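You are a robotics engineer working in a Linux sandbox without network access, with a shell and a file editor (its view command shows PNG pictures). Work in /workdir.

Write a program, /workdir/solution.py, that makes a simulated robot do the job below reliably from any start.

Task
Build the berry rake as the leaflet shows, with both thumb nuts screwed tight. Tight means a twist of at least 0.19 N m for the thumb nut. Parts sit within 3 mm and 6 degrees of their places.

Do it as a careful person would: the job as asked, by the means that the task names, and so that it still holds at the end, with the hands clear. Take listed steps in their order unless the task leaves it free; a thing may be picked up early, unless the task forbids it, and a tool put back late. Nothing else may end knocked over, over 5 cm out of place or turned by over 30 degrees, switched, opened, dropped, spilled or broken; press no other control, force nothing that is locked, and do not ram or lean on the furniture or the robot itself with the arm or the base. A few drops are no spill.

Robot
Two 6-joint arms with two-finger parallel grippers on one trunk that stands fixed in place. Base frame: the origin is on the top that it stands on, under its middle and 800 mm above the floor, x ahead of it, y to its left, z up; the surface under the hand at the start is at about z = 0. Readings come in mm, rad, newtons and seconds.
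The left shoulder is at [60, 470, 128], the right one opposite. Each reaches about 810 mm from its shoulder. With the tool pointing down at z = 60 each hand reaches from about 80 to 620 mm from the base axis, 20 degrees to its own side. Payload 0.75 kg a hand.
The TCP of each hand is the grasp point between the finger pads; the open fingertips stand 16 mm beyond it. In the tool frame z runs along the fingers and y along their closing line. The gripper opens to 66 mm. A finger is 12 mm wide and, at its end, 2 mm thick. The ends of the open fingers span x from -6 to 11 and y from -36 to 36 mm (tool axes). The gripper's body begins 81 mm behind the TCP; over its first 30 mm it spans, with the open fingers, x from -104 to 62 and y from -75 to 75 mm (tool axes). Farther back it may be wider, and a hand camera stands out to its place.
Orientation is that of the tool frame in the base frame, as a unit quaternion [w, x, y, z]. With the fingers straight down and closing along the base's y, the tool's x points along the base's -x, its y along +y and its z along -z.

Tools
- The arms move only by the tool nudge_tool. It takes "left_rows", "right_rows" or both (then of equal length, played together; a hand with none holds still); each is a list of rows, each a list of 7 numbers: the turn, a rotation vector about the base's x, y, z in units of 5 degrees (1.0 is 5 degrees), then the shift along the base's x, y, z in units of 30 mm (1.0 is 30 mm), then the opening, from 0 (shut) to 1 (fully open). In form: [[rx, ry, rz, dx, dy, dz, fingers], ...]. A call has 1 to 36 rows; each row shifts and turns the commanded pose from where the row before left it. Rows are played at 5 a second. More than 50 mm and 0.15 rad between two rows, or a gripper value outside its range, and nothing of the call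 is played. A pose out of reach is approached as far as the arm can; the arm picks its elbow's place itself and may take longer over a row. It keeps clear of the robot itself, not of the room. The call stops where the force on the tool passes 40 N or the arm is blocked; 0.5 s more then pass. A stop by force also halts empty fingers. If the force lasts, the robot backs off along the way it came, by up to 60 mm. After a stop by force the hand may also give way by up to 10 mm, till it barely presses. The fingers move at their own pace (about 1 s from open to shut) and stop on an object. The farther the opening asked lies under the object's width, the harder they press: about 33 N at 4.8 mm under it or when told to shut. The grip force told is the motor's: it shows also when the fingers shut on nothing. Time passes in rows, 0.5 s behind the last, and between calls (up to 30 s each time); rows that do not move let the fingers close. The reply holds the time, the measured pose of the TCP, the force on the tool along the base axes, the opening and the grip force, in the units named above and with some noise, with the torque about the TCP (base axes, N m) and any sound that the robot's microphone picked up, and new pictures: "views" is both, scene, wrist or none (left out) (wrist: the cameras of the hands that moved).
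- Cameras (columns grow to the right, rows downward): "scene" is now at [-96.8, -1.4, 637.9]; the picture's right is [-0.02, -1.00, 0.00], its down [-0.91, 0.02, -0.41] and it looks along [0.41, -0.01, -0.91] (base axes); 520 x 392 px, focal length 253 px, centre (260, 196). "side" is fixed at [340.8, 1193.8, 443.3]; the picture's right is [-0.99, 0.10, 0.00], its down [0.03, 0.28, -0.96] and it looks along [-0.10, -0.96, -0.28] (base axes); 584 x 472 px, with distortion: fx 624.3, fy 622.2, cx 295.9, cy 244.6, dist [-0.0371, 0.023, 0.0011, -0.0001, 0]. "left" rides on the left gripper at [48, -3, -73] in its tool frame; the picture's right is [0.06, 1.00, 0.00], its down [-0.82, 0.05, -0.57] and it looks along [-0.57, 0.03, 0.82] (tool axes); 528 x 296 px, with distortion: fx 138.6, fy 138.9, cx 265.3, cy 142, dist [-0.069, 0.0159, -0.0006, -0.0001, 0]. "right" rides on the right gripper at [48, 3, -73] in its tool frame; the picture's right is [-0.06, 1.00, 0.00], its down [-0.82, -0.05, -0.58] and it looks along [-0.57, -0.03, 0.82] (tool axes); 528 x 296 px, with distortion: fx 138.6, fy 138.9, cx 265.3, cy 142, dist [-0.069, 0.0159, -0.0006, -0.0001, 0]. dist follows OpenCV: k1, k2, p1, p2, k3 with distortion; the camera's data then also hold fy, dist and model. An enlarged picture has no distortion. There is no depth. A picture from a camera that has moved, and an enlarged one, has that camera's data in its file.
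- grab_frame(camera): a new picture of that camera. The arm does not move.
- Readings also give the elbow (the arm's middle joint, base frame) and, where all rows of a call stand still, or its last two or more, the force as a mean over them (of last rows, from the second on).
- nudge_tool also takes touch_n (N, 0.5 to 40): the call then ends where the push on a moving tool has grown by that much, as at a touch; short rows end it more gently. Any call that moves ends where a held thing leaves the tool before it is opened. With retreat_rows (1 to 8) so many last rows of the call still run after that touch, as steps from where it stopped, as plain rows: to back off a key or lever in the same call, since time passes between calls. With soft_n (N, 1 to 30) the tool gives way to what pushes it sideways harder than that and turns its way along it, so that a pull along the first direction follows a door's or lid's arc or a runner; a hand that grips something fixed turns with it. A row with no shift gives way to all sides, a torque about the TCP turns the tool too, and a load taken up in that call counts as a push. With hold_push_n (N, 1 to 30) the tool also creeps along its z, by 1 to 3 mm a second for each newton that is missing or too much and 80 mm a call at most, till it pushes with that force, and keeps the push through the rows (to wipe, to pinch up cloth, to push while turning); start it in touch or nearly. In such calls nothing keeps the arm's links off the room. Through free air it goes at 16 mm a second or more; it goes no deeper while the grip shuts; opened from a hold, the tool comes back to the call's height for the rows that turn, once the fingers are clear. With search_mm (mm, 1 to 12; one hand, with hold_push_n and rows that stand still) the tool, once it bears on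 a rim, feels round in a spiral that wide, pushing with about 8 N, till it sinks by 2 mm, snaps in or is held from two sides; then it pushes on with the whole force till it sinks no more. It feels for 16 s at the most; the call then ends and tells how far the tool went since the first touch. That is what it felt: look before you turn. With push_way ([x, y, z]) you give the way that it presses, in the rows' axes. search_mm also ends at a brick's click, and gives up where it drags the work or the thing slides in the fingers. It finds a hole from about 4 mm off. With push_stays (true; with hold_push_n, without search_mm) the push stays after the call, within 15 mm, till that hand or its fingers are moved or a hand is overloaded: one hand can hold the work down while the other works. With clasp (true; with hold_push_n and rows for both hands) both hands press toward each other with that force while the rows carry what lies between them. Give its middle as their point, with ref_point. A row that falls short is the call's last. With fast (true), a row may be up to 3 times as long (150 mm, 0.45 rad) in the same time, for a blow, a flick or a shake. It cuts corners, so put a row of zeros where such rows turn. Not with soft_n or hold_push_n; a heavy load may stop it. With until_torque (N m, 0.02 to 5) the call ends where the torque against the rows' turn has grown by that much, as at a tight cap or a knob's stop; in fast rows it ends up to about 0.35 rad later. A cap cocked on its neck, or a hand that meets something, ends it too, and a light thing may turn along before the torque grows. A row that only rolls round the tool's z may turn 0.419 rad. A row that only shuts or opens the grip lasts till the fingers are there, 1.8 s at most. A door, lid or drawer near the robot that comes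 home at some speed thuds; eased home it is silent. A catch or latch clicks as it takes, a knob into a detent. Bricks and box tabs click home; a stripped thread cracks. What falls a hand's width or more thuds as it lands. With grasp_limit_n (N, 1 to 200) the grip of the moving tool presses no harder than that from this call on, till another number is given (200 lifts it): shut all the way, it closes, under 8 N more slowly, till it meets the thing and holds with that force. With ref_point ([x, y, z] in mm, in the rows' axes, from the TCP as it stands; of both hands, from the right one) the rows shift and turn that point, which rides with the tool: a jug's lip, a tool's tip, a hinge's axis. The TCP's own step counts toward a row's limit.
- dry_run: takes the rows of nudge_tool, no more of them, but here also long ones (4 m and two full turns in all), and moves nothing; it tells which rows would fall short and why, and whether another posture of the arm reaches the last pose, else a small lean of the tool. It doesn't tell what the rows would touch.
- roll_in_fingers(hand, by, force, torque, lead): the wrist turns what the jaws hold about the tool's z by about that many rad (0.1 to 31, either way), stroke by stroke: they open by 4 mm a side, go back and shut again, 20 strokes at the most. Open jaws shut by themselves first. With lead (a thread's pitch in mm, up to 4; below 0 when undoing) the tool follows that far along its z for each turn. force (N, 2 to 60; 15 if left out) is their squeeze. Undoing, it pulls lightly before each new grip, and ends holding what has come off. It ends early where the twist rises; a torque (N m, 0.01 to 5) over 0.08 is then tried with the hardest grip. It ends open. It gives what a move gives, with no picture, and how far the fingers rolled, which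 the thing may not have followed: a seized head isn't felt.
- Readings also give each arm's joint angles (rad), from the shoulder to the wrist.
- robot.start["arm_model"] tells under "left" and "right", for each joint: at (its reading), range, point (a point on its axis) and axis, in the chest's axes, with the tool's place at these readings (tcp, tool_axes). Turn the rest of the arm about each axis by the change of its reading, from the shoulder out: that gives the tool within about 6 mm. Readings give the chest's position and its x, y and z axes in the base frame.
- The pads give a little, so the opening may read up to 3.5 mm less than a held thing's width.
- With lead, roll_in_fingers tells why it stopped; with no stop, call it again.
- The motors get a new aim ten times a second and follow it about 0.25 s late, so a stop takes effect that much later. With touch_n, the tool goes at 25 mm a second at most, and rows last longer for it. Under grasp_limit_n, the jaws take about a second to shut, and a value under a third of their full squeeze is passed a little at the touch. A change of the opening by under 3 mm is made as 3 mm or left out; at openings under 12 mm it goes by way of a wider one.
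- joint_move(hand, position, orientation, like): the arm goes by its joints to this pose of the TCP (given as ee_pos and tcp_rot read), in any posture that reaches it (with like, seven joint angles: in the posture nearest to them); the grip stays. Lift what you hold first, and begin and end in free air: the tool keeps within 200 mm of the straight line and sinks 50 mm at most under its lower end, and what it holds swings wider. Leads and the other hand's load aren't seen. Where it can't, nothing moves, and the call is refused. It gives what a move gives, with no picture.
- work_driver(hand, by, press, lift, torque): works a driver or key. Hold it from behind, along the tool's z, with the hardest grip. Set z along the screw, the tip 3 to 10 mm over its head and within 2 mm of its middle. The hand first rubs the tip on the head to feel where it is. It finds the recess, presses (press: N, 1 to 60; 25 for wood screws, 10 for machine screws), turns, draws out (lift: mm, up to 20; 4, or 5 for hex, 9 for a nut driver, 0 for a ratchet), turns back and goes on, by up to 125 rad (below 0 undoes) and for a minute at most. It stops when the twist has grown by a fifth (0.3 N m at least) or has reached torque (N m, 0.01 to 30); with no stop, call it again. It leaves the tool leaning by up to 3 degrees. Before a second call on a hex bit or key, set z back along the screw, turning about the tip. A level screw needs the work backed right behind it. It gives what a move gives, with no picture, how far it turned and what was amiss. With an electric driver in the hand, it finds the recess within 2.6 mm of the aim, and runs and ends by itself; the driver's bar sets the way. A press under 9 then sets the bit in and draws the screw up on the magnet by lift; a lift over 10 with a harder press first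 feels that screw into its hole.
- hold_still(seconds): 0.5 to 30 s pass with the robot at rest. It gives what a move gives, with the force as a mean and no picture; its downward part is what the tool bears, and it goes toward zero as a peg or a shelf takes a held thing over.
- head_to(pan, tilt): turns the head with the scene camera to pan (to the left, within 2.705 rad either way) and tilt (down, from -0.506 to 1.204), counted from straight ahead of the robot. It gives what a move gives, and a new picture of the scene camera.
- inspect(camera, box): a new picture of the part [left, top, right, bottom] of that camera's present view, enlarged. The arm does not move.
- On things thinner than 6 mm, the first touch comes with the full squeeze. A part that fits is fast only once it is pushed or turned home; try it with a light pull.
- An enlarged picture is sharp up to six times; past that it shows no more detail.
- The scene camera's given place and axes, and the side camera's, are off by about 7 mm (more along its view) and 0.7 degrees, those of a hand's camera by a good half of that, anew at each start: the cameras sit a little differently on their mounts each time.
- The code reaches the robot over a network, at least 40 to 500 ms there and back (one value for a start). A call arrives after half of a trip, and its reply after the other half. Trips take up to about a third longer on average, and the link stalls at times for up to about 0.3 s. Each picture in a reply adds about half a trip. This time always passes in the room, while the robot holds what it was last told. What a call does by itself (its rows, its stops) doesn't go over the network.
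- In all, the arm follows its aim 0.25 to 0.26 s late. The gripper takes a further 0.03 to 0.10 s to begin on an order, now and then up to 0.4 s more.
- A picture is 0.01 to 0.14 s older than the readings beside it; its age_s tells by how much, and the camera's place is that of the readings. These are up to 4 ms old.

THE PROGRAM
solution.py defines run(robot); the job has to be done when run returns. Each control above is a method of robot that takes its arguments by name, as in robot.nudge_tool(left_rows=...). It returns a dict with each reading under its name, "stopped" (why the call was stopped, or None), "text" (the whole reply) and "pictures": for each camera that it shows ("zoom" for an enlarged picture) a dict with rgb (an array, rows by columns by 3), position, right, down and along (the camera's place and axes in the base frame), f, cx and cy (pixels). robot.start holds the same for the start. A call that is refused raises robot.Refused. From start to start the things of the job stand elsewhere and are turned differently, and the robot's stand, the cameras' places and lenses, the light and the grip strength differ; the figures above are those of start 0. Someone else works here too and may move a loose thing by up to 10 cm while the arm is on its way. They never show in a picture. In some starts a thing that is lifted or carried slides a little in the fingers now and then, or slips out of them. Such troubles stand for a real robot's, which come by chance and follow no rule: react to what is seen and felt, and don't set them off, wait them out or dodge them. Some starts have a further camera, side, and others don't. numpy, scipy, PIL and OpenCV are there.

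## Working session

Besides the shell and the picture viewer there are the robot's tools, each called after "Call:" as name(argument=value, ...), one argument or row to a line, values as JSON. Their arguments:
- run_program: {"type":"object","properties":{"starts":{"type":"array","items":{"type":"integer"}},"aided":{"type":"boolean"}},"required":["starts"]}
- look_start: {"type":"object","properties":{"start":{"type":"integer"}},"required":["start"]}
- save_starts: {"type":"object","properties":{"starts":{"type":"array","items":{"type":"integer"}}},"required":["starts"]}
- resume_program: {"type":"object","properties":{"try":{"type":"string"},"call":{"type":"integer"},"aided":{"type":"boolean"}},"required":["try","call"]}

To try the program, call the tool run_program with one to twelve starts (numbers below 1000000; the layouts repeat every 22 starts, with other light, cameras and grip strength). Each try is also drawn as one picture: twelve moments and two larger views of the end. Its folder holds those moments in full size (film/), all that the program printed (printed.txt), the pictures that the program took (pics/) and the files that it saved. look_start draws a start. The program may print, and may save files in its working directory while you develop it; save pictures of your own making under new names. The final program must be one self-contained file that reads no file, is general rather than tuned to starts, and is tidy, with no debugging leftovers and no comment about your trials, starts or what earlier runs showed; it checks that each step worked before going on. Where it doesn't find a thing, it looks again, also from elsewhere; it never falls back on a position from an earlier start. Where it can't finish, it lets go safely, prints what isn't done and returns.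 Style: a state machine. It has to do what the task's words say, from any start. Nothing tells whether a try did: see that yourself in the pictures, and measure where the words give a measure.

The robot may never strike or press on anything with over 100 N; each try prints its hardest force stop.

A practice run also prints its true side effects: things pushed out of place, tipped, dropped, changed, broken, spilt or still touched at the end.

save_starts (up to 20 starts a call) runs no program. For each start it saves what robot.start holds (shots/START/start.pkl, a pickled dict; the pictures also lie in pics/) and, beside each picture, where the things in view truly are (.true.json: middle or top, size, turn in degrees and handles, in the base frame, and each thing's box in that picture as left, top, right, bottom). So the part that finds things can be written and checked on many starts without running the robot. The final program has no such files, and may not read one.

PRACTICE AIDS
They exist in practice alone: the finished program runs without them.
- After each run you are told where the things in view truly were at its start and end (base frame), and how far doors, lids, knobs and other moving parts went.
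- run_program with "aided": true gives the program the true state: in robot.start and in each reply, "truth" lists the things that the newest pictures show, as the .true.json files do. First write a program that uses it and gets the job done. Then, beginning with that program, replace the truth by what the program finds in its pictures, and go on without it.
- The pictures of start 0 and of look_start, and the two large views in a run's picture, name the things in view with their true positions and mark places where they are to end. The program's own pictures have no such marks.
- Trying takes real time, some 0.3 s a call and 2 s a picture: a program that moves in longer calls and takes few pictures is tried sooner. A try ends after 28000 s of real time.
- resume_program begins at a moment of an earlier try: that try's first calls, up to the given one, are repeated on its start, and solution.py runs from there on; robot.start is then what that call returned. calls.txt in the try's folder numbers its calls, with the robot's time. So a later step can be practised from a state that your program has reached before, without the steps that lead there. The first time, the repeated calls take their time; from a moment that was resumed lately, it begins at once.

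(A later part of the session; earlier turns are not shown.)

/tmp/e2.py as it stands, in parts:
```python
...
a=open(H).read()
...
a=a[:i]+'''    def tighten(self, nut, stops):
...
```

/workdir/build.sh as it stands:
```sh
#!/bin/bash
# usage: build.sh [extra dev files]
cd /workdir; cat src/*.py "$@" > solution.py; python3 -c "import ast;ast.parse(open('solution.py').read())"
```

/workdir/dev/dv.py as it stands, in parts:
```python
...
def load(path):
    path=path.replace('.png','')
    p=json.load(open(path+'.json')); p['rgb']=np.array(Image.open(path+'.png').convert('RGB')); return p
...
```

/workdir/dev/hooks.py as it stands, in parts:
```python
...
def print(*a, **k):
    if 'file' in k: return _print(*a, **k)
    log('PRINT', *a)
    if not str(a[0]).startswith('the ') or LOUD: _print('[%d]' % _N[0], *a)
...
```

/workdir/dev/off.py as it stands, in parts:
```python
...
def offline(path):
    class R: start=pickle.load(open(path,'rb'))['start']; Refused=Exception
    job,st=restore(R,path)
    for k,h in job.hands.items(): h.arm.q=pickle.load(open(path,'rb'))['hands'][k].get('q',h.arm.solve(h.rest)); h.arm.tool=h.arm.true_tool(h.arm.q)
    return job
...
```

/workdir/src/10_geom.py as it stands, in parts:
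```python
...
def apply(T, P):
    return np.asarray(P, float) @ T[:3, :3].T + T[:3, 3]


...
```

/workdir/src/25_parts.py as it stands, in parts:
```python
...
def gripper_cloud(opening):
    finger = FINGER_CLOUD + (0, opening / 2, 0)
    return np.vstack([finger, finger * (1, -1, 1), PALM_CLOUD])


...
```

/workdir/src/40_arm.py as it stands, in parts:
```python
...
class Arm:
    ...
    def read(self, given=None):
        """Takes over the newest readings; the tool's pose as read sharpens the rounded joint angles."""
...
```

```bash
cd /workdir && sed -n 1,330p src/70_hand.py
```

```text
# ---------------------------------------------------------------- what a hand does

class Hand:
    """The skills of one arm."""
    # Views of the board for calibration, in the board's frame: x, y, z, yaw, lean.
    LOOKS = {'right': ((0, -20, 150, 0, 0), (32, -40, 150, 90, 0), (40, -230, 130, 90, 0), (0, -130, 140, 180, 0),
                       (-50, -40, 140, 0, 25), (30, -30, 140, -70, 0), (-40, 150, 120, 40, 20)),
             'left': ((0, 240, 140, 0, 0), (40, 150, 140, -90, 0), (30, 330, 120, -90, 0), (-20, 60, 150, -50, 20),
                      (20, 220, 130, 70, 0), (0, 40, 150, 0, 0))}
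    ON_NUT, ROUND_NUT = 24.7, 34.0

    def __init__(self, arm, world):
        self.arm, self.world, self.pinch = arm, world, None
        self.calibrated, self.drag = False, 3.0
        self.free = None            # the arm's bias before it began to press
        self.rest = grasp(200, 470 * arm.side, 290, 0)

    # ---- going about

    def travel(self, goal):
        for leg in route(self.world, self.arm, goal):
            if np.abs(leg[-1] - self.arm.q).max() > 0.012:
                self.arm.drive(leg)
                self.check_hold()

    def above(self, T, height, least=0.0):
        """T raised by that height, or as much of it as the arm reaches."""
        for up in np.linspace(height, least, 6):
            if self.arm.solve(shifted(T, z=up)) is not None:
                return shifted(T, z=up)
        raise Setback('out of reach')

    def rise(self, height, pace):
        """Goes straight up by that height or most of it; at the end of its reach the arm draws in as it rises."""
        arm = self.arm
        goals = [shifted(arm.tool, z=up) for up in np.linspace(height, height / 2, 4)]
        goal = next((T for T in goals if arm.solve(T) is not None), None)
        goal = within_reach(arm, goals[0]) if goal is None else goal
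        if goal is not None:
            arm.move(goal, pace)

    def parked(self):
        return np.linalg.norm(self.arm.tool[:3, 3] - self.rest[:3, 3]) < 40

    def park(self):
        arm = self.arm
        if self.parked():
            return
        if self.world.board is not None:
            return self.travel(self.rest)
        arm.move(within_reach(arm, shifted(arm.tool, z=self.rest[2, 3] - arm.tool[2, 3])), 30)
        arm.move(self.rest, 35)

    def go_over(self, tool):
        """Goes to about this pose, higher if something stands there; False if it can't."""
        arm = self.arm
        for up in (0, 35, 70):
            goal = within_reach(arm, shifted(tool, z=up))
            if goal is not None and self.world.clearance(arm.cloud(goal)) > 25:
                self.travel(goal)
                arm.send([], rest=1)
                return True
        return False

    def calibrate(self):
        """Learns the arm's and its camera's errors from several views of the board."""
        arm, world = self.arm, self.world
        group = [(shape, T) for shape, T in world.standing() if shape not in (COMB, NUT)]
        fingers_seen, good = arm.sight_fingers(), 0
        for look in self.LOOKS[arm.name]:
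            if not self.go_over(world.board @ grasp(*look)):
                continue
            view = arm.view()
            pivot = arm.tool[:3, 3]
            fit = Fitter([view], group, np.eye(4), arm.doubt(), arm.finger_masks(), pivot).search(100 if good < 2 else 20)
            if fit.good(0.42, 120):
                arm.learn(arm.q, inv(fit.T) @ view.place, pivot, fit.evidence)
                good += 1
            fingers_seen = fingers_seen or arm.sight_fingers()
        self.calibrated = good >= 3 and fingers_seen
        if not self.calibrated:
            raise Setback('the %s arm could not be calibrated' % arm.name)

    # ---- looking

    def view_of(self, shape, T, margin=12.0):
        grown = shape.corners + margin * np.sign(shape.corners - shape.middle)
        return self.arm.view(self.ahead(apply(T, grown)))

    def ahead(self, points):
        """The points, those behind the camera drawn forward."""
        camera = self.arm.tool @ self.arm.mount()
        local = apply(inv(camera), points)
        local[:, 2] = np.maximum(local[:, 2], 30)
        return apply(camera, local)

    def scout(self, part, places):
        """Looks for a part from over these places in turn, given as x, y and the tool's yaw; returns its pose or None."""
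        arm = self.arm
        for x, y, yaw in places:
            if self.go_over(grasp(x, y, 120, yaw)):
                T = search(self.world, part, [arm.view()], lambda points: arm.view(self.ahead(points)), arm.finger_masks())
                if T is not None:
                    return T
        return None

    def sight_part(self, part, sigma, view=None):
        """Refits a part that should lie about where it was last seen; False if it doesn't show there."""
        view = view or self.view_of(part.shape, part.T, 10 + 1.5 * sigma[3])
        hiding = self.arm.finger_masks() + self.world.standing(part)
        sigma = np.maximum(sigma, spread(0, part.kind.spin, 0, 0))
        fit = Fitter([view], part.shape, part.T, sigma, hiding, part.middle(), part.T).search()
        seen = borne_out(view, part, fit, self.arm.finger_masks(), 0.38)
        if seen:
            part.T = fit.T
        return seen

    def lies_reversed(self, part, tool):
        """Looks steeply down on a part, from a pose near this one: whether it lies the other way round than was thought."""
        x, y, z = apply(part.T, part.kind.twin.turn[:3, 3] / 2)
        looks = [grasp(x, y, z + 45, yaw_of(part.T @ pose(rz=yaw)), lean) for lean in (0, -15, -30, -42) for yaw in (90, -90)]
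        look = min((T for T in looks if self.arm.solve(T) is not None), key=lambda T: angle_between(T, tool), default=tool)
        lead = 0.0
        for up in (0, 20, -8):
            if abs(lead) < 0.08 and self.go_over(shifted(look, z=up)):
                view = self.view_of(part.shape, part.T, 19)
                if self.sight_part(part, spread(4, 4, 6, 7), view):
                    lead += other_way_round(view, part, self.arm.finger_masks() + self.world.standing(part))
        part.doubtful = lead > -0.08
        return lead > 0.04

    def sight_held(self, more=(), needed=True):
        """Measures how the part lies in the fingers: about as it did, or else slid or turned between the pads."""
        arm, part = self.arm, self.arm.held
        views = [self.view_of(part.shape, arm.tool @ arm.in_hand, 9), *more]
        sway = 2.0 if part.shape in (GATE, HANDLE, NUT) else 0.5
        pivot = apply(arm.tool, (TIP_X, 0, TIP_Z - 4))
        hiding = arm.finger_masks() + [(shape, self.world.body @ seat) for shape, seat in self.world.rake(part)]

        def fitted(guess, turn, slide, tries, keep):
            sigma = np.r_[np.radians([sway, turn, 1.0]), slide, 0.5, slide]
            return Fitter(views, part.shape, guess, sigma, hiding, pivot, arm.tool).search(tries, keep)

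        fit = fitted(arm.tool @ arm.in_hand, 3.0, 2.0, 40, 6)
        for _ in range(2):
            slid = fitted(fit.T, 13.0, 5.0, 200, 10)
            if slid.match < fit.match + 0.04:
                break
            fit = fitted(slid.T, 3.0, 2.0, 20, 3)
        seen = borne_out(views[0], part, fit, arm.finger_masks(), 0.33)
        if seen:
            arm.in_hand = inv(arm.tool) @ fit.T
        elif needed:
            raise Setback('the %s does not show in the fingers' % part.name)
        return seen

    def sight_rake(self, more=(), without=None):
        """Measures where the rake stands: roughly by all of it, then finely by its body."""
        arm, world = self.arm, self.world
        views = [self.view_of(BODY, world.body, 5), *more]
        hiding = arm.finger_masks() + ([(arm.held.shape, arm.tool @ arm.in_hand)] if arm.held else [])
        if without is not None:
            hiding.append((without.shape, without.T))
        pivot, rake = apply(world.body, (0, 0, 40)), world.rake(without)

        def fitted(guess, yaw, lateral, tries):
            return Fitter(views, rake, levelled(guess, BOARD_TOP), spread(0.4, yaw, lateral, 0.7), hiding, pivot).search(tries)

        fit = fitted(world.body, 1.5, 3, 30)
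        if not fit.good(0.5, 60):
            fit = max(fit, fitted(fitted(world.body, 5, 9, 150).T, 1.5, 3, 10), key=lambda f: f.match)
        if not fit.good(0.33, 60):
            raise Setback('the rake does not show where it stood')
        hiding += [(shape, fit.T @ seat) for shape, seat in rake[1:]]
        world.move_body(Fitter(views, BODY, levelled(fit.T, BOARD_TOP), spread(0.15, 0.4, 0.6, 0.25), hiding, pivot).refine(fit.T).T)

    # ---- holding

    def holds(self):
        return self.arm.opening > self.pinch.width - 5

    def present_pinch(self):
        return self.pinch._replace(tool=inv(self.arm.in_hand))

    def askew(self):
        """Whether the held part has turned far between the pads."""
        return angle_between(inv(self.arm.in_hand), self.pinch.tool) > np.radians(10)

    def can_set(self, T, lift):
        """Whether the held part, as it now lies in the fingers, can be lowered to T from that height."""
        return effort(self.world, self.arm, self.arm.held, T, self.present_pinch(), lift) is not None

    def check_hold(self):
        if self.arm.held is not None and not self.holds():
            raise Setback('the %s has left the fingers' % self.arm.held.name)

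    def sink(self, depth, firmness=8.0, step=3.0, overrun=10.0):
        """Lowers the tool by that depth, or till it is borne with so many newtons beyond the joints' drag.

        The aim goes no farther than the overrun beyond a tool that has stopped.
        """
        arm = self.arm
        start, short = arm.tool, 0.0
        self.free = arm.bias() if self.free is None else self.free
        while start[2, 3] - arm.tool[2, 3] < depth - 0.6:
            gone = start[2, 3] - arm.tool[2, 3]
            down = min(step, depth - gone + 0.3)
            arm.move(shifted(start, z=-gone - down))
            went = start[2, 3] - arm.tool[2, 3] - gone
            if went > 0.6 * down:
                short, self.free = 0.0, arm.bias() if arm.force[2] < self.drag + 2.5 else self.free
                self.drag += 0.25 * np.clip(arm.force[2] - self.drag, -2, 1)
            else:
                short += down - went
            if short > overrun or (short > 2.5 and arm.force[2] > self.drag + firmness):
                break

    def ease(self):
        """Stops pressing, without lifting."""
        free, self.free = self.free, None
        if free is not None:
            self.arm.relax(free)

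    def approach(self, plan):
        """Goes over the part and looks; returns whether the planned pinch still serves."""
        arm, part, pinch = self.arm, plan.part, plan.pinch
        part.T, arm.order = plan.start, min(pinch.width + 14, arm.FULL_OPENING)
        if part.doubtful and self.lies_reversed(part, part.T @ pinch.tool):
            part.T = part.T @ part.kind.twin.turn
            return False
        self.travel(self.above(part.T @ pinch.tool, 45, 25))
        if not self.sight_part(part, spread(4, 4, 6, 7)):
            raise Setback('the %s is not where it was' % part.name)
        if effort(self.world, arm, part, part.T, pinch, 22) is None:
            return False
        arm.settle(shifted(part.T @ pinch.tool, z=22), (2, 2, 3))
        self.sight_part(part, spread(1.5, 1.5, 1.5, 1.5))
        return True

    def pick(self, plan):
        arm, part, pinch = self.arm, plan.part, plan.pinch
        tool = part.T @ pinch.tool
        wide, narrow = (self.world.clearance(arm.cloud(tool, opening), part) for opening in (arm.order, pinch.width + 8))
        if wide < min(5, narrow - 1):
            arm.grip(pinch.width + 8)
        arm.settle(shifted(tool, z=13), (1, 1, 2))
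        arm.settle(tool, (1, 1, 0.8), tries=8)
        if arm.tool[2, 3] > tool[2, 3] + 1.5:
            self.sink(arm.tool[2, 3] - tool[2, 3], 4.0)
            self.ease()
        self.close_on(part, pinch)
        part.T = None
        self.rise(max(28, part.kind.entry + 4), 5.0)
        self.check_hold()
        self.sight_held()

    def close_on(self, part, pinch):
        """Shuts the fingers that are round the part; for a gate that lies, they first touch the ground."""
        arm, tool = self.arm, part.T @ pinch.tool
        if np.abs(twist_between(arm.tool, tool, apply(tool, (TIP_X, 0, TIP_Z)))[3:]).max() > 3.0:
            raise Setback('the fingers did not get round the %s' % part.name)
        if part.shape is GATE and tilt_of(pinch.lie) > 1:
            self.sink(6.0, 3.0, 2.0, 5.0)
            self.ease()
        arm.grip(0)
        if abs(arm.opening - pinch.width + 1.5) > 3.5:
            raise Setback('the fingers shut to %.1f mm on the %s' % (arm.opening, part.name))
        in_hand = inv(arm.tool) @ part.T
        in_hand[1, 3] -= apply(in_hand, apply(pinch.tool, (TIP_X, 0, TIP_Z - 4)))[1]
        arm.held, arm.in_hand, self.pinch = part, in_hand, pinch
        part.seat, part.leads = None, []

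    def hold_up(self, place):
        arm = self.arm
        self.travel(place @ inv(arm.in_hand))
        self.sight_held()
        arm.held.T = arm.tool @ arm.in_hand

    def take_over(self, part, pinch):
        """Takes hold of the part that the other hand holds up."""
        arm = self.arm
        arm.order = pinch.width + 14
        self.travel(part.T @ pinch.tool @ pose(z=-55))
        for back, sigma in ((25, spread(4, 4, 6, 6)), (12, spread(1.5, 1.5, 1.5, 1.5))):
            if not self.sight_part(part, sigma):
                raise Setback('the %s does not show in the other hand' % part.name)
            arm.settle(part.T @ pinch.tool @ pose(z=-back), (1.5, 1.5, 1.5))
        arm.settle(part.T @ pinch.tool, (1, 1, 1), tries=8)
        self.close_on(part, pinch)

    def back_away(self):
        """Leaves a part to the other hand: opens, draws back the way the fingers point and goes to rest."""
        self.open_up()
        if not self.parked():
            self.arm.move(within_reach(self.arm, self.arm.tool @ pose(z=-50)), 6.0)
            self.park()

    def open_up(self):
        arm = self.arm
        if arm.held is not None:
            arm.held.T, arm.held = arm.tool @ arm.in_hand, None
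        if arm.order < arm.opening - 3:
            arm.grip(max(arm.opening + 9, 20))

    def let_go(self):
        self.open_up()
        self.rise(30, 6.0)

    def draw_back(self):
        """After a setback: goes up with what it still holds, or else with open fingers."""
        arm = self.arm
        self.ease()
        if arm.held is not None and not self.holds():
            arm.held.leads, arm.held = [self.world.landing(arm.held, arm.tool @ arm.in_hand)], None
        if arm.held is None:
            return self.let_go()
        self.rise(30, 5.0)

    def lowest(self, tool):
        """How far the held part's lowest corner is over the board with the tool at this pose."""
        return apply(tool @ self.arm.in_hand, self.arm.held.shape.cloud)[:, 2].min() - BOARD_TOP

    def set_down(self, place):
        """Sets the held part down at a free place on the board."""
        arm = self.arm
        self.travel(self.above(place @ inv(arm.in_hand), 25, 12))
        self.sight_held(needed=False)
        arm.settle(shifted(place, z=6) @ inv(arm.in_hand), (3, 3, 1.5), tries=4)
```

```bash
cd /workdir && sed -n 330,546p src/70_hand.py; cat dev/self1.py; cat dev/x.py; cat tools/lg.sh tools/sm.sh
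```

```text
        arm.settle(shifted(place, z=6) @ inv(arm.in_hand), (3, 3, 1.5), tries=4)
        self.sink(self.lowest(arm.tool) - self.pinch.gap + 1.5, 4.0)
        self.ease()
        self.let_go()

    def square_up(self, place):
        """Presses the held part's lower edge on the board, so that it turns back between the pads."""
        tool = place @ self.pinch.tool
        self.travel(self.above(tool, 12 - self.lowest(tool), 5 - self.lowest(tool)))
        self.sink(self.arm.tool[2, 3] - tool[2, 3] + 3, 14.0)
        self.ease()
        self.rise(25, 5.0)
        self.sight_held()

    # ---- fitting

    def holding_at(self, place):
        """The tool's pose that has the held part at this pose in the body's frame."""
        return self.world.body @ place @ inv(self.arm.in_hand)

    def held_points(self, points):
        """Where points of the held part are, in the body's frame."""
        return apply(inv(self.world.body) @ self.arm.tool @ self.arm.in_hand, points)

    def heights_over(self, seat):
        return self.held_points(self.arm.held.kind.marks)[:, 2] - seat[2, 3]

    def sight_both(self):
        close = [self.arm.view()]
        self.sight_held(more=close)
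        self.sight_rake(close)

    def line_up(self, place, within, marks=None):
        marks = self.arm.held.kind.marks if marks is None else marks
        return self.arm.settle(self.holding_at(place), within, apply(self.arm.in_hand, marks), 16)

    def hover(self, place):
        """Brings the held part just over a place in the rake and measures both anew."""
        part = self.arm.held
        peek = part.kind.peek
        self.travel(self.above(self.holding_at(shifted(place, x=-peek)), 14 if peek else 26, 6))
        self.sight_both()
        if not self.can_set(self.world.body @ place, 6):
            raise Setback('the %s cannot be put in as it lies in the fingers' % part.name)
        self.arm.move(self.above(self.holding_at(place), 14, 6), 10.0)
        self.line_up(shifted(place, z=4), (1.5, 1.5, 1.5))
        (self.sight_held if peek else self.sight_both)()

    def fit_on(self, seat):
        """Lowers the held part over its pegs or studs, or into its notches; where it catches part way, it is eased past."""
        arm, kind = self.arm, self.arm.held.kind
        low, leeway = self.pinch.gap or kind.proud - 1.5, 3.6
        for dx, dy in ((0, 0), (0, 0), (-0.8, 0), (0.8, 0), (0, 0.8), (0, -0.8)):
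            self.hover(shifted(seat, z=kind.entry))
            start = kind.entry + 2
            for firmness in (7.0, 12.0, 12.0):
                self.line_up(shifted(seat, dx, dy, start), (kind.play, kind.play, 1.0))
                self.sink(self.heights_over(seat).mean() - low, firmness)
                self.ease()
                self.check_hold()
                self.sight_held()
                height = self.heights_over(seat).max()
                if height < low + leeway:
                    return
                if height >= kind.entry - 4:
                    break
                start, leeway = height + 4, min(leeway + 0.4, 4.8)
            self.lift_out(seat)
        raise Setback('the %s does not go on' % arm.held.name)

    def lift_out(self, seat):
        """Draws the held part straight up, clear of what it was to go on."""
        self.rise(max(self.arm.held.kind.entry + 6 - self.heights_over(seat).min(), 6), 4.0)
        self.check_hold()

    def slot_in(self, seat):
        """Dips the tongue's front corner into the slot, slides it to the slot's end and lets the rest down."""
        arm, front = self.arm, SIDE_TONGUE[0]

        def dipped(pitch, back, depth, aside=0.0):
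            return seat @ pose(front[0] + back, aside, SLOT_DEPTH - depth) @ pose(ry=-pitch) @ pose(-front[0])

        def behind():
            return apply(inv(seat), self.held_points(front))[0] - front[0]

        def let_down(aside):
            """True once both corners are down; one that stays up is drawn toward the middle of the slot."""
            self.free = arm.bias()
            for pitch, back, depth in ((5, 1.5, 5), (5, -1, 5.3), (3.5, -1.5, 5.6), (2, -2, 5.8), (0, -2, 6)):
                arm.move(self.holding_at(dipped(pitch, min(back, behind() - 0.6), depth, aside)))
            for _ in range(4):
                heights = self.heights_over(seat)
                self.sink(max(heights[0], heights.mean()) + 0.3)
                self.ease()
                self.sight_held()
                front_up, rear_up = self.heights_over(seat)
                if max(front_up, rear_up) < 3.5:
                    return True
                if min(front_up, rear_up) > SLOT_DEPTH - 1.5:
                    break
                way = (self.world.body @ seat)[:3, 0] * (-2.0 if rear_up > front_up + 1 else 2.5)
                arm.move(shifted(arm.tool, *way))
            return False

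        self.hover(dipped(5, 4, 0))
        for aside in (0, 0, 0.6, -0.6, 0, 1.1, -1.1, 0, 0.6, -0.6):
            self.line_up(dipped(5, 4, -1.5, aside), (1.5, 0.35, 0.9), [front, (15, 0, 0)])
            self.sink(self.heights_over(seat)[0] - SLOT_DEPTH + 4.5)
            self.ease()
            self.check_hold()
            if self.heights_over(seat)[0] < SLOT_DEPTH - 2.5 and let_down(aside):
                return
            self.lift_out(seat)
            self.sight_both()
            if self.askew():
                break
        raise Setback('the %s does not go in' % arm.held.name)

    def check_seated(self, part, seat):
        """Looks at a part just fitted; returns the twist by which it is off its seat."""
        part.T = self.world.body @ seat
        view = self.view_of(part.shape, part.T)
        self.sight_rake([view], part)
        part.T = self.world.body @ seat
        if not self.sight_part(part, spread(2, 1.5, 1.5, 3), view):
            raise Setback('the %s does not show in its seat' % part.name)
        return twist_between(self.world.body @ seat, part.T, part.middle())

    # ---- screwing

    def nut_grip(self, seat, height):
        """The tool's pose in the middle of a stroke, round a nut that far over its seat; None if out of reach."""
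        for yaw in (-90 * self.arm.side, 90 * self.arm.side):
            middle = self.world.body @ pose(*seat[:3, 3], rz=yaw) @ pose(z=6.5 + 0.8 * height + TIP_Z, ry=180)
            if all(self.arm.solve(shifted(middle, z=up) @ pose(rz=end)) is not None for up, end in ((0, 32), (22, -32))):
                return middle
        return None

    def go_over_nut(self, nut):
        self.arm.order = self.ROUND_NUT
        self.travel(self.above(self.nut_grip(nut.seat, THREAD_LENGTH), 30, 18))

    def sight_nut(self, nut):
        """Looks at a nut on its stud; returns its height over the seat and the tool's pose for turning it."""
        off = self.check_seated(nut, nut.seat)
        if np.hypot(*off[3:5]) > 2.5 or not -2 < off[5] < THREAD_LENGTH + 2.5:
            raise Setback('the %s is not on its stud' % nut.name)
        height = float(np.clip(off[5], 0, THREAD_LENGTH))
        tool = self.nut_grip(nut.seat, height)
        if tool is None:
            raise Setback('the %s has gone out of reach' % nut.name)
        return height, shifted(tool, *off[3:5])

    def surround(self, tool):
        """Brings the open fingers round the nut; with its joints left slack, the hand doesn't creep during the strokes."""
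        arm, tip = self.arm, [(0, 0, TIP_Z)]

        def miss():
            return np.abs(apply(arm.tool, tip) - apply(tool, tip)).max()

        arm.roll_freely(np.degrees(turn_vector(inv(arm.tool) @ tool)[2]))
        if arm.tool[2, 3] > tool[2, 3] + 8:
            arm.settle(shifted(tool, z=14), (1, 1, 2), tip)
            self.sink(arm.tool[2, 3] - tool[2, 3] - 1, 5.0)
            self.ease()
        if miss() > 1.8:
            arm.settle(tool, (1.2, 1.2, 1.2), tip, 6)
            arm.relax(arm.bias())
        if miss() > 6.5:
            raise Setback('the fingers did not get round the nut')

    def stroke(self, tool, sweep, pace, torque, press=0.0):
        """Turns the nut clockwise once, from this pose of the tool on; True where the torque ends it."""
        arm = self.arm
        self.surround(tool)
        free = arm.bias()
        if abs(arm.grip(0) - self.ON_NUT) > 1.6:
            raise Setback('the fingers shut to %.1f mm on the nut' % arm.opening)
        if press:
            self.sink(4, press, 2.0, 2.5 * press)
        stopped = arm.roll(sweep, pace, until_torque=torque)
        if press or stopped:
            self.free = free
            self.ease()
        arm.grip(self.ROUND_NUT)
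        if stopped and 'torque' not in stopped:
            raise Setback('the wrist was stopped: %s' % stopped)
        return bool(stopped)

    def run_down(self, nut):
        """Screws the nut down till it bears, looking after each turn; the loose rake doesn't yet turn with it."""
        for _ in range(int(THREAD_LENGTH / THREAD_PITCH) + 5):
            height, tool = self.sight_nut(nut)
            low = height < 1.5 * THREAD_PITCH
            pace, torque = (6.1, 0.08) if low else (15.1, 0.12)
            if any(self.stroke(tool @ pose(rz=-30), 60, pace, torque) for _ in range(6)) and low:
                return
        raise Setback('the %s does not come to bear' % nut.name)

    def tighten(self, nut, stops):
        """Presses the rake down and turns the nut by two flats; True once the full torque has ended so many strokes.

        It presses harder where the rake turns along; fingers that keep slipping press less and are asked for less of a margin.
        """
        press = 6.0
        for attempt in range(20):
            before = self.world.body
            _, tool = self.sight_nut(nut)
            if yaw_of(inv(before) @ self.world.body) < -2.5 and attempt:
                press = min(press + 2, 10)
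            elif attempt > 3:
                press = max(press - 0.7, 3)
            start = yaw_of(inv(tool) @ nut.T) % NUT_FACET - 30
            stops -= self.stroke(tool @ pose(rz=start), 16, 1.0, TIGHT + float(np.interp(attempt, (4, 9), (0.03, 0.004))), press)
            if not stops:
                return True
        return False
exec(open('/workdir/dev/off.py').read())
out=pickle.load(open('/workdir/runs/035_start80/dry.pkl','rb'))
job=offline(sorted(glob.glob('/workdir/runs/034_start80/state_*.pkl'))[0]); a=job.hands['right'].arm; a.error=a.error*0
out=[o for o in out if 'joint' not in o[2]]
bad=np.array(['body' in t for _,_,t in out]); Q=np.array([q for _,q,_ in out])
print(a.points, a.range)
def seg(P,A,B):
    t=np.clip((P-A)@(B-A)/((B-A)@(B-A)),0,1); return np.linalg.norm(P-A-np.outer(t,B-A),axis=1)
F={}
for T,q,_ in out:
    pts=a.chain(q)[2]; C=apply(T,gripper_cloud(66))
    f=dict(q2=-q[2],wrist=np.linalg.norm(apply(T,(0,0,-200))-a.shoulder),cloud=np.linalg.norm(C-a.shoulder,axis=1).min(),base=seg(C,a.shoulder*(1,1,0),a.shoulder).min())
    for h in (0,40,80,120,160): f['ax%d'%h]=np.linalg.norm(apply(T,(0,0,-h))-a.shoulder)
    for k,v in f.items(): F.setdefault(k,[]).append(v)
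Ts=np.array([T for T,_,_ in out]); lean=np.degrees(np.arcsin(-Ts[:,0,2])); tip=np.array([apply(T,(0,0,16)) for T in Ts])
for lo,hi in ((-20,-7),(-7,7),(7,22),(22,40)):
  print('wrist outward',lo,hi)
  for z in np.arange(130,0,-20):
    print('%4d'%z,''.join((lambda m:'.' if not m.any() else 'X' if bad[m].all() else 'o' if not bad[m].any() else '?')((lean>lo)&(lean<=hi)&(abs(tip[:,2]-z)<10)&(abs(tip[:,0]-60-r)<2.5)) for r in np.arange(72.5,200,5)))
print('     '+''.join('%-4d'%r for r in range(70,200,20)))
def run(robot):
    job=Job(robot); _JOB[0]=job; job.park(); arm=job.hands['right'].arm; out=[]
    rng=np.random.default_rng(0)
    for n in range(500):
        r,z,yaw=rng.uniform(70,200),rng.uniform(2,140),rng.uniform(-180,180)
        T=pose(60+r,-470,z,ry=rng.uniform(-20,40),rx=rng.normal()*10)@grasp(0,0,0,yaw)
        q=arm.solve(T)
        if q is None: continue
        s=twist_between(arm.aim,T)
        rep=robot.dry_run(right_rows=[np.r_[np.degrees(s[:3])/5,s[3:]/30,0.5].tolist()])
        out.append((T,q,rep['text']))
    pickle.dump(out,open('dry.pkl','wb'))
    T=grasp(175,-424,60,-70); rep=arm.move(T,25.0); _print(rep['text'][:700])
#!/bin/bash
# lg.sh run [from-pattern] : compact log
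sed -n "/${2:-.}/,\$p" /workdir/runs/$1*/log.txt | grep -v "confirm\|CHOOSE\|LOCATE\|== PLAN" | sed 's/match /m/; s/\.jpg//; s/  */ /g; s/\[ /[/g; s/^\[\([0-9]*\) [0-9]*\]/\1/; s/ fit f/ f/; s/sight_//' | cut -c1-${W:-130}
#!/bin/bash
# sm.sh run : one summary per start
for d in /workdir/runs/$1*; do echo "## $(basename $d) $(tail -1 $d/calls.txt | cut -d' ' -f1-3) $(grep -o 'force [1-9][0-9]' $d/log.txt | head -1)"
grep "== PICK\|PRINT\|== FINISH" $d/log.txt | sed 's/^\[\([0-9]*\) [0-9]*\] /\1 /; s/== PICK \(.*\) \(right\|left\) cost \([0-9.]*\) lean \([0-9]*\).*/\1:\2\/\3\/\4/; s/^[0-9]* PRINT the .* sits \(.*\) mm and \(.*\) degrees.*/(\1,\2)/; s/PRINT the \(.*\) nut is \(tight\|down\), \(.*\) mm.*/\2\3/; s/PRINT /!!/; s/:right/:R/; s/:left/:L/; s/\/0.0\/0$//; s/first //; s/second //' | tr '\n' ' '; echo; done
```

```bash
cd /workdir && cat src/50_head.py; grep -n "def gripper_shapes" -B32 -A22 src/25_parts.py
```

```text
# ---------------------------------------------------------------- finding things

def resting(shape, turn, middle, level):
    """The shape turned so, with its middle over a point and its lowest corner on the level."""
    x, y, _ = middle - apply(turn, shape.middle)
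    return shifted(turn, x, y, level - apply(turn, shape.cloud)[:, 2].min())


def patches(view, part, world, fingers=()):
    """The middles of the picture's patches that could be this part, each with how odd it is for that."""
    mask, on_rake = view.likeness(part.kind.material), np.zeros((view.height, view.width), bool)
    alike = [(other.shape, other.T) for other in world.parts.values()
             if other is not part and other.T is not None and part.kind.material in other.kind.colours]
    for shape, T in alike + list(fingers) + ([(BODY, world.body)] if part.kind.material == 'wood' else []):
        mask &= ~view.silhouette(shape, T, 2)
    for shape, T in world.standing(part)[1:]:
        on_rake |= view.silhouette(shape, T, 2)
    usual = {'steel': 5000, 'red': 5000, 'blue': 2500, 'wood': 8000, 'brass': 550}[part.kind.material]
    found = []
    for region, unlikely in ((mask & ~on_rake, 0.0), (mask & on_rake, 1.0)):
        region = cv2.morphologyEx(np.uint8(region), cv2.MORPH_CLOSE, np.ones((5, 5)))
        _, _, stats, middles = cv2.connectedComponentsWithStats(region)
        for area, uv in zip(stats[1:, cv2.CC_STAT_AREA], middles[1:]):
            point = view.on_level(uv, BOARD_TOP + 7)
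            oddness = abs(np.log(area / view.scale(point) ** 2 / usual))
            if oddness < 1.9 and world.in_workspace(point):
                found.append((oddness + unlikely, point))
    return found


def borne_out(view, part, fit, fingers=(), match=0.42):
    """Whether the fitted outline follows the picture's edges and holds the part's colour."""
    if not fit.good(match, 20):
        return False
    inside = view.silhouette(part.shape, fit.T)
    for shape, T in fingers:
        inside &= ~view.silhouette(shape, T)
    return part.kind.material == 'steel' or not inside.any() or view.likeness(part.kind.material, 0.5)[inside].mean() > 0.15


def likeliest(view, part, world, attempts):
    """The best of several rough fits, each with its fitter, once they are set on the ground where nothing else bears them."""
    shape, fits = part.shape, []
    for fit, fitter in sorted(attempts, key=lambda attempt: -attempt[0].merit):
        if len(fits) < 8 and view.holds(shape, fit.T):
            cloud, middle = apply(fit.T, shape.cloud), apply(fit.T, shape.middle)
            gap, ray = world.over_ground(cloud), middle - view.eye
            slide = ray * gap / -ray[2] if gap < 0 or world.room(cloud, part) > 4 else np.zeros(3)
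            guess = shifted(fitter.guess, *(middle + slide - apply(fitter.guess, shape.middle)))
            fitter = Fitter([view], shape, guess, spread(9, 9, 6, 1.0), fitter.occluders, middle + slide)
            fits.append(fitter.refine(fitter.rough(shifted(fit.T, *slide)).T))
    clouds = (apply(fit.T, shape.cloud) for fit in fits)
    possible = [fit for fit, cloud in zip(fits, clouds) if min(world.over_ground(cloud), world.room(cloud, part)) > -2.8]
    return max(possible, key=lambda fit: fit.merit, default=Fit(None))


def identify(view, part, point, world, fingers=()):
    """Fits a part that shows near the point in any of the ways that it can lie."""
    shape, others = part.shape, world.standing(part)[1:] + list(fingers)
    uv, size, flat, leaning = view.project(point), np.linalg.norm(shape.high - shape.low), [], []
    for level in world.levels(view, uv, size / 2):
        for rx, ry in part.kind.rests:
            for yaw in range(0, 360 if shape is not NUT or ry % 180 else 1, 20 if shape is not NUT else 30):
                turn = pose(rx=rx, ry=ry, rz=yaw)
                middle = view.on_level(uv, apply(resting(shape, turn, point, level), shape.middle)[2])
                for chances, sigma in ((flat, spread(1, 9, size / 10, 1)), (leaning, spread(8, 9, size / 10, 5))):
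                    fitter = Fitter([view], shape, resting(shape, turn, middle, level), sigma, others, middle)
                    chances += [(score, T, fitter) for score, T in fitter.guesses(10, 1)]
    best = [chance for chances in (flat, leaning) for chance in sorted(chances, key=lambda c: -c[0])[:12]]
    return likeliest(view, part, world, [(fitter.rough(T), fitter) for _, T, fitter in best])


def follow(view, part, lead, world, fingers=()):
    """Fits a part that fell at a pose and may have slid or tipped from there."""
    others, middle = world.standing(part) + list(fingers), apply(lead, part.shape.middle)
    attempts = []
    for sigma, tries, keep in ((spread(1, 3, 4, 1), 30, 3), (spread(3, 14, 18, 3), 150, 6), (spread(14, 14, 18, 10), 400, 14)):
        fitter = Fitter([view], part.shape, lead, sigma, others, middle)
        attempts += [(fitter.rough(T), fitter) for _, T in fitter.guesses(tries, keep)]
    return likeliest(view, part, world, attempts)


def other_way_round(view, part, hiding):
    """By how much the picture fits the part's telling edges better if it lies as its twin."""
    turn, telling = part.kind.twin
    pivot = apply(part.T, turn[:3, 3] / 2)

    def match(guess):
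        T = Fitter([view], part.shape, guess, spread(3, 2, 2.5, 2.5), hiding, pivot).search(30, 4).T
        return Fitter([view], telling, T, spread(1.5, 1, 1, 1), hiding, pivot).refine(T, (2.4, 1.6, 1.1, 0.8), 2000).match

    return match(part.T @ turn) - match(part.T)


def search(world, part, views, close_up, fingers=()):
    """The part's pose if it shows where it fell or in one of the views, or None; close_up takes a picture of given points."""
    found = sorted((patch for view in views for patch in patches(view, part, world, fingers)), key=lambda f: f[0])
    places = [(apply(lead, part.shape.middle), lead) for lead in part.leads] + [(point, None) for _, point in found[:6]]
    reach, best = 0.65 * np.linalg.norm(part.shape.high - part.shape.low), Fit(None)
    for point, lead in places:
        view = close_up(point + reach * np.array([(1, 1, 0), (1, -1, 0), (-1, 1, 0), (-1, -1, 0)]))
        fit = identify(view, part, point, world, fingers) if lead is None else follow(view, part, lead, world, fingers)
        if fit.match > best.match and borne_out(view, part, fit, fingers):
            best = fit
        if best.match > 0.6:
            break
    part.doubtful = part.kind.twin is not None
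    return best.T


class Head:
    """The scene camera; once the board is found, its place is corrected against the board."""
    GAZES = ((0.0, 1.0), (-0.4, 1.0), (0.4, 1.0), (0.0, 0.75))

    def __init__(self, link, world):
        self.link, self.world = link, world
        self.correction, self.whole = np.eye(4), None

    def turn(self, pan, tilt):
        picture = self.link.call('head_to', pan=pan, tilt=tilt)['pictures']['scene']
        self.whole = View(picture, camera_pose(picture) @ self.correction)

    def view(self, points):
        picture = self.link.enlarge('scene', self.whole, points)
        return View(picture, camera_pose(picture) @ self.correction)

    def board_views(self, board):
        """Two enlarged pictures that cover the board and the table in front of it."""
        return [self.view(apply(board, [(x, y, z) for x in (-230, 125) for y in ys for z in (0, 50)]))
                for ys in ((-20, 480), (-390, 100))]

    def guess_board(self):
        """Slides the colours of the parts in their holders over the picture."""
        along = np.linspace(-1, 1, 9)[:, None]
        spots = [('red', apply(home, along * (45, 0, 0) + (35, 0, 40))) for home in SIDE_HOMES]
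        spots += [('red', apply(HANDLE_HOME, along * (40, 0, 0) + (0, 0, 50))), ('blue', apply(HANDLE_HOME, along * (0, 55, 0))),
                  ('blue', apply(GATE_HOME, along * (0, 45, 0))), ('wood', apply(TOP_HOME, along * (0, 60, 0) + (0, 0, 10))),
                  ('wood', apply(BODY_HOME, along * (0, 45, 0) + (0, 0, 10)))]
        maps = {m: cv2.GaussianBlur(np.float32(self.whole.likeness(m)), (0, 0), 2.0) for m in ('red', 'blue', 'wood')}
        places = np.stack(np.meshgrid(np.arange(150, 480, 6.0), np.arange(-450, 450, 6.0), [0.0]), axis=-1).reshape(-1, 3)
        best = (-1, None)
        for yaw in range(-30, 31, 5):
            score = 0
            for material, points in spots:
                uv = self.whole.project(places[:, None] + apply(pose(rz=yaw), points))
                score = score + np.sqrt(cv2.remap(maps[material], np.float32(uv), None, cv2.INTER_LINEAR).mean(axis=1))
            best = max(best, (score.max(), pose(*places[score.argmax()], rz=yaw)), key=lambda b: b[0])
        return best[1]

    def find_board(self):
        for gaze in self.GAZES:
            self.turn(*gaze)
            guess = self.guess_board()
            self.world.lay_out(guess)
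            group = [(shape, inv(guess) @ T) for shape, T in self.world.standing()]
            views = self.board_views(guess)
            fit = Fitter([self.whole], group, guess, spread(1, 3, 10, 8)).search(100)
            fit = Fitter(views, group, fit.T, spread(1, 1, 4, 10)).search(100)
            if fit.good(0.42, 300):
                upright = twisted(fit.T, np.r_[np.cross(fit.T[:3, 2], (0, 0, 1)), 0, 0, 0], self.whole.eye)
                along = self.whole.place[:3, 2]
                board = levelled(shifted(upright, *(-along * upright[2, 3] / along[2])), 0)
                self.correction = inv(self.whole.place) @ board @ inv(fit.T) @ self.whole.place
                self.whole.place = self.whole.place @ self.correction
                self.world.lay_out(board)
                return
        raise Setback('the parts board is not to be seen')

    def find_rake(self):
        """Looks for the rake where it stood, and then all around."""
        world = self.world
        guess, loose = levelled(world.body, BOARD_TOP), [(p.shape, p.T) for p in world.parts.values() if p.loose()]

        def near(T):
            view = self.view(apply(T, [(x, y, z) for x in (-135, 70) for y in (-90, 90) for z in (0, 100)]))
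            return Fitter([view], world.rake(), T, spread(0.3, 3, 6, 0.7), loose).search()

        fit = near(guess)
        if not fit.good(0.48, 100):
            view = self.view(apply(guess, [(x, y, 0) for x in (-230, 160) for y in (-190, 190)]))
            wide = Fitter([view], world.rake(), guess, spread(0.3, 15, 50, 0.5), loose).search(300, 12)
            fit = max(fit, near(wide.T), key=lambda f: f.match)
        if not fit.good(0.35, 100):
            raise Setback('the rake is not to be seen')
        world.move_body(levelled(fit.T, BOARD_TOP))

    def confirm(self, part, T, sigma):
        """The part's pose, if it shows about at T."""
        view = self.view(apply(T, part.shape.middle + 1.3 * (part.shape.corners - part.shape.middle)))
        others = self.world.standing(part)
        fit = Fitter([view], part.shape, T, sigma, others, apply(T, part.shape.middle)).search(30, 3)
        return fit.T if borne_out(view, part, fit) else None

    def search(self, part):
        """The part's pose wherever it lies on or by the board, or None."""
        return search(self.world, part, self.board_views(self.world.board), self.view)
99-
100-def _finger(k, margin=0.0):
101-    """One finger with its tip at y = 0, as the hand's camera sees it."""
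102-    def level(z, xs, ys):
103-        return [(x + dx, k * (y + dy), z) for x, dx in zip(xs, (-margin, margin)) for y, dy in zip(ys, (-margin, margin))]
104-    wedge = level(16 + margin, (-2.5, 7.5), (0, 1.1)) + level(-34, (-24.5, 15.6), (7.3, 30.2))
105-    root = level(-34, (-18, 20), (4, 19)) + level(-52, (-25, 30), (6, 26)) + level(-75, (-28, 32), (6, 30))
106-    return Shape([Solid(wedge), Solid(root, weight=0)])
107-
108-
109-def _lattice(xs, ys, zs, step=13.0):
110-    axes = [np.linspace(a, b, int(np.ceil(abs(b - a) / step)) + 1) for a, b in (xs, ys, zs)]
111-    return np.stack(np.meshgrid(*axes), axis=-1).reshape(-1, 3)
112-
113-
114-FINGERS = {k: _finger(k) for k in (1, -1)}
115-FINGER_MASKS = {k: _finger(k, 0.7) for k in (1, -1)}
116-TIP_X, TIP_Z = 2.5, 16.0
117-FINGER_CLOUD = np.vstack([_lattice((TIP_X - half, TIP_X + half), (0.1 * h, min(1 + 0.47 * h, 26)), (TIP_Z - h,) * 2, 6.0)
118-                          for h in (0, 3, 7, 12, 18, 24, 30, 37, 45, 55, 65, 78, 90) for half in [min(5 + 0.345 * h, 28)]])
119-# The rail, the camera, the housing behind and the wrist, each with the step of its lattice.
120-PALM_BOXES = ((((-20, 25), (-75, 75), (-81, -108)), 16), (((30, 62), (-12, 12), (-62, -100)), 13),
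121-              (((-112, -56), (-24, 24), (-92, -140)), 25), (((-30, 30), (-30, 30), (-120, -220)), 35))
122-PALM = Shape([box(*spans, weight=0) for spans, _ in PALM_BOXES])
123-PALM_CLOUD = np.vstack([_lattice(*spans, step) for spans, step in PALM_BOXES])
124-
125-
126-def gripper_cloud(opening):
127-    finger = FINGER_CLOUD + (0, opening / 2, 0)
128-    return np.vstack([finger, finger * (1, -1, 1), PALM_CLOUD])
129-
130-
131:def gripper_shapes(tool, opening):
132-    """The two fingers and the palm, each with its pose."""
133-    return [(shape, tool @ pose(y=k * opening / 2)) for k, shape in FINGER_MASKS.items()] + [(PALM, tool)]
134-
135-
136-def grasp(x, y, z, yaw, lean=0.0):
137-    """The tool's pose with its fingertips at a point, pointing down and leaning about its closing line.
138-
139-    With yaw 0 the fingers close along y and the hand's camera is on the -x side;
140-    a lean above 0 moves the wrist to the camera's side.
141-    """
142-    return pose(x, y, z, rz=yaw) @ pose(ry=180 - lean) @ pose(-TIP_X, 0, -TIP_Z)
```

```bash
cd /workdir && cat dev/off.py; cat > dev/self2.py <<'EOF'
exec(open('/workdir/dev/off.py').read())
out=pickle.load(open('/workdir/runs/035_start80/dry.pkl','rb'))
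job=offline(sorted(glob.glob('/workdir/runs/034_start80/state_*.pkl'))[0]); a=job.hands['right'].arm; a.error=a.error*0
print(set(t[:200] for _,_,t in out if 'body' not in t and 'joint' not in t).__len__())
for t in [t for _,_,t in out if 'body' in t][:3]: print(t)
out=[o for o in out if 'joint' not in o[2]]
bad=np.array(['body' in t for _,_,t in out]); print(len(bad),bad.sum())
def seg(P,A,B):
    t=np.clip((P-A)@(B-A)/((B-A)@(B-A)+1e-9),0,1); return np.linalg.norm(P-A-np.outer(t,B-A),axis=1)
res=[]
for op in (0,33,66):
  CL=[apply(T,gripper_cloud(op)) for T,_,_ in out]
  for x0 in (60,80,100,120,140,160):
    for z0 in (-60,-30,0,20,40,60):
      f=np.array([np.linalg.norm(C-(x0,-470,z0),axis=1).min() for C in CL])
      ths=np.sort(f); err=[((f<t)!=bad).sum() for t in ths]; res.append((min(err),'sph',op,x0,z0,ths[np.argmin(err)]))
      f=np.array([np.hypot(np.maximum(C[:,0]-x0,0),np.maximum(C[:,2]-z0,0)).min() for C in CL])
      ths=np.sort(f); err=[((f<t)!=bad).sum() for t in ths]; res.append((min(err),'box',op,x0,z0,ths[np.argmin(err)]))
for h in (16,0,-16,-30):
  P=np.array([apply(T,(0,0,h)) for T,_,_ in out])
  for x0 in (60,80,100,120,140,160):
    for z0 in (-60,-30,0,20,40,60):
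      f=np.linalg.norm(P-(x0,-470,z0),axis=1)
      ths=np.sort(f); err=[((f<t)!=bad).sum() for t in ths]; res.append((min(err),'pt',h,x0,z0,ths[np.argmin(err)]))
      f=np.hypot(np.maximum(P[:,0]-x0,0),np.maximum(P[:,2]-z0,0))
      ths=np.sort(f); err=[((f<t)!=bad).sum() for t in ths]; res.append((min(err),'ptbox',h,x0,z0,ths[np.argmin(err)]))
for r in sorted(res)[:12]: print(r)
EOF
./build.sh dev/hooks.py; python3 dev/self2.py; python3 dev/self1.py | tail -36
```

```text
import glob,os,pickle,time
for f in sorted(glob.glob('/workdir/src/*.py')): exec(open(f).read())
os.makedirs('/tmp/off',exist_ok=True); os.chdir('/tmp/off')
exec(open('/workdir/dev/hooks.py').read())
print=_print
def offline(path):
    class R: start=pickle.load(open(path,'rb'))['start']; Refused=Exception
    job,st=restore(R,path)
    for k,h in job.hands.items(): h.arm.q=pickle.load(open(path,'rb'))['hands'][k].get('q',h.arm.solve(h.rest)); h.arm.tool=h.arm.true_tool(h.arm.q)
    return job
import json
exec(open('/workdir/dev/dv.py').read().split('\n',3)[3])
def zooms(run):
    d=glob.glob('/workdir/runs/'+run)[0]
    calls=[l.split() for l in open(d+'/calls.txt')]
    ins=[int(c[0]) for c in calls if c[3]=='inspect']
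    zs=sorted(glob.glob(d+'/pics/*_zoom.png'),key=lambda f:int(f.split('/')[-1].split('_')[0]))
    return dict(zip(ins,zs))
def handview(arm,path):
    p=load(path); T=camera_pose(p)@inv(arm.given_mount)
    q=arm.solve(T); q=arm.q if q is None else q
    for _ in range(10):
        C,J,_=arm.chain(q); q=q+np.linalg.lstsq(J,twist_between(C,T),rcond=None)[0]
    arm.q=q; arm.tool=arm.true_tool(q)
    return View(p,arm.tool@arm.mount())
1
right hand would fall short: row 1 (row 1: the arm would meet the robot's body; short by 73.0 mm and 0.297 rad; no clear posture reaches the last pose from here)
right hand would fall short: row 1 (row 1: the arm would meet the robot's body; short by 12.0 mm and 0.105 rad; no clear posture reaches the last pose from here; it does with the tool turned by [-0.175, 0.175, -0.087] rad about the base axes)
right hand would fall short: row 1 (row 1: the arm would meet the robot's body; short by 39.0 mm and 0.314 rad; no clear posture reaches the last pose from here)
407 114
(np.int64(14), 'box', 66, 120, 40, np.float64(56.335021579673224))
(np.int64(14), 'box', 66, 160, 60, np.float64(15.041701742512657))
(np.int64(16), 'box', 66, 100, 20, np.float64(80.07505237803913))
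(np.int64(16), 'box', 66, 140, 40, np.float64(37.552105982194405))
(np.int64(18), 'sph', 66, 120, 40, np.float64(56.462930522628746))
(np.int64(19), 'sph', 33, 140, 40, np.float64(49.160744456908596))
(np.int64(20), 'box', 33, 100, 20, np.float64(84.07696586151712))
(np.int64(20), 'box', 66, 60, 0, np.float64(123.32270773549358))
(np.int64(20), 'box', 66, 80, 0, np.float64(107.82859309390423))
(np.int64(20), 'sph', 33, 100, 20, np.float64(85.23432520509489))
(np.int64(20), 'sph', 33, 160, 60, np.float64(24.56102656469185))
(np.int64(20), 'sph', 66, 100, 20, np.float64(81.85756031605118))
 [-3.05  3.05]
 [-1.83  2.2 ]
 [-3.05  3.05]]
wrist outward -20 -7
 130 ........o.o....o.o..oooo..
 110 ......o.....o..o......o..o
  90 ...X..Xoo..oooo....oo..o.o
  70 .......XXX..o.XX..ooo...oo
  50 ...........X..X....?.o.oo.
  30 .................X..Xo.o..
  10 ......................o.?.
wrist outward -7 7
 130 ..o..o...oo.o..o...oo.oo..
 110 .oo.o..ooo.oo.o........o..
  90 ..X.??....ooooooo.oo..ooo.
  70 .XXXX..X.......o...ooo.o.o
  50 ..X..X..XXX..X.o.....oo...
  30 ........X.XXX...oo..oo..o.
  10 ......X.X.X.?XX..X..o..o..
wrist outward 7 22
 130 o...o..o.oo.....oo..o...oo
 110 ..oo..o...o.o..o..o..ooo.o
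  90 .?o.oo.oo...oo.o.oo.o..o..
  70 ...X.o.o....o.......o.oooo
  50 ..X..X....XXX.X...o...ooo.
  30 ......XXX.X.X.X..o.oo..o..
  10 XX..XXX....X..X..oo..o..o.
wrist outward 22 40
 130 .ooo.....ooooo.ooo......oo
 110 .o.o.oo.....o.o.o..o..ooo.
  90 .o?.o..oo..oo....oo..ooooo
  70 .XXXoX??.oo.Xo....o..oooo.
  50 XXX.X.X..XX.?o...o....oo..
  30 X.X.X..X.X.?X?ooo.o..oooo.
  10 ..XXXX.......Xo.o.o...o.o.
     70  90  110 130 150 170 190 
```

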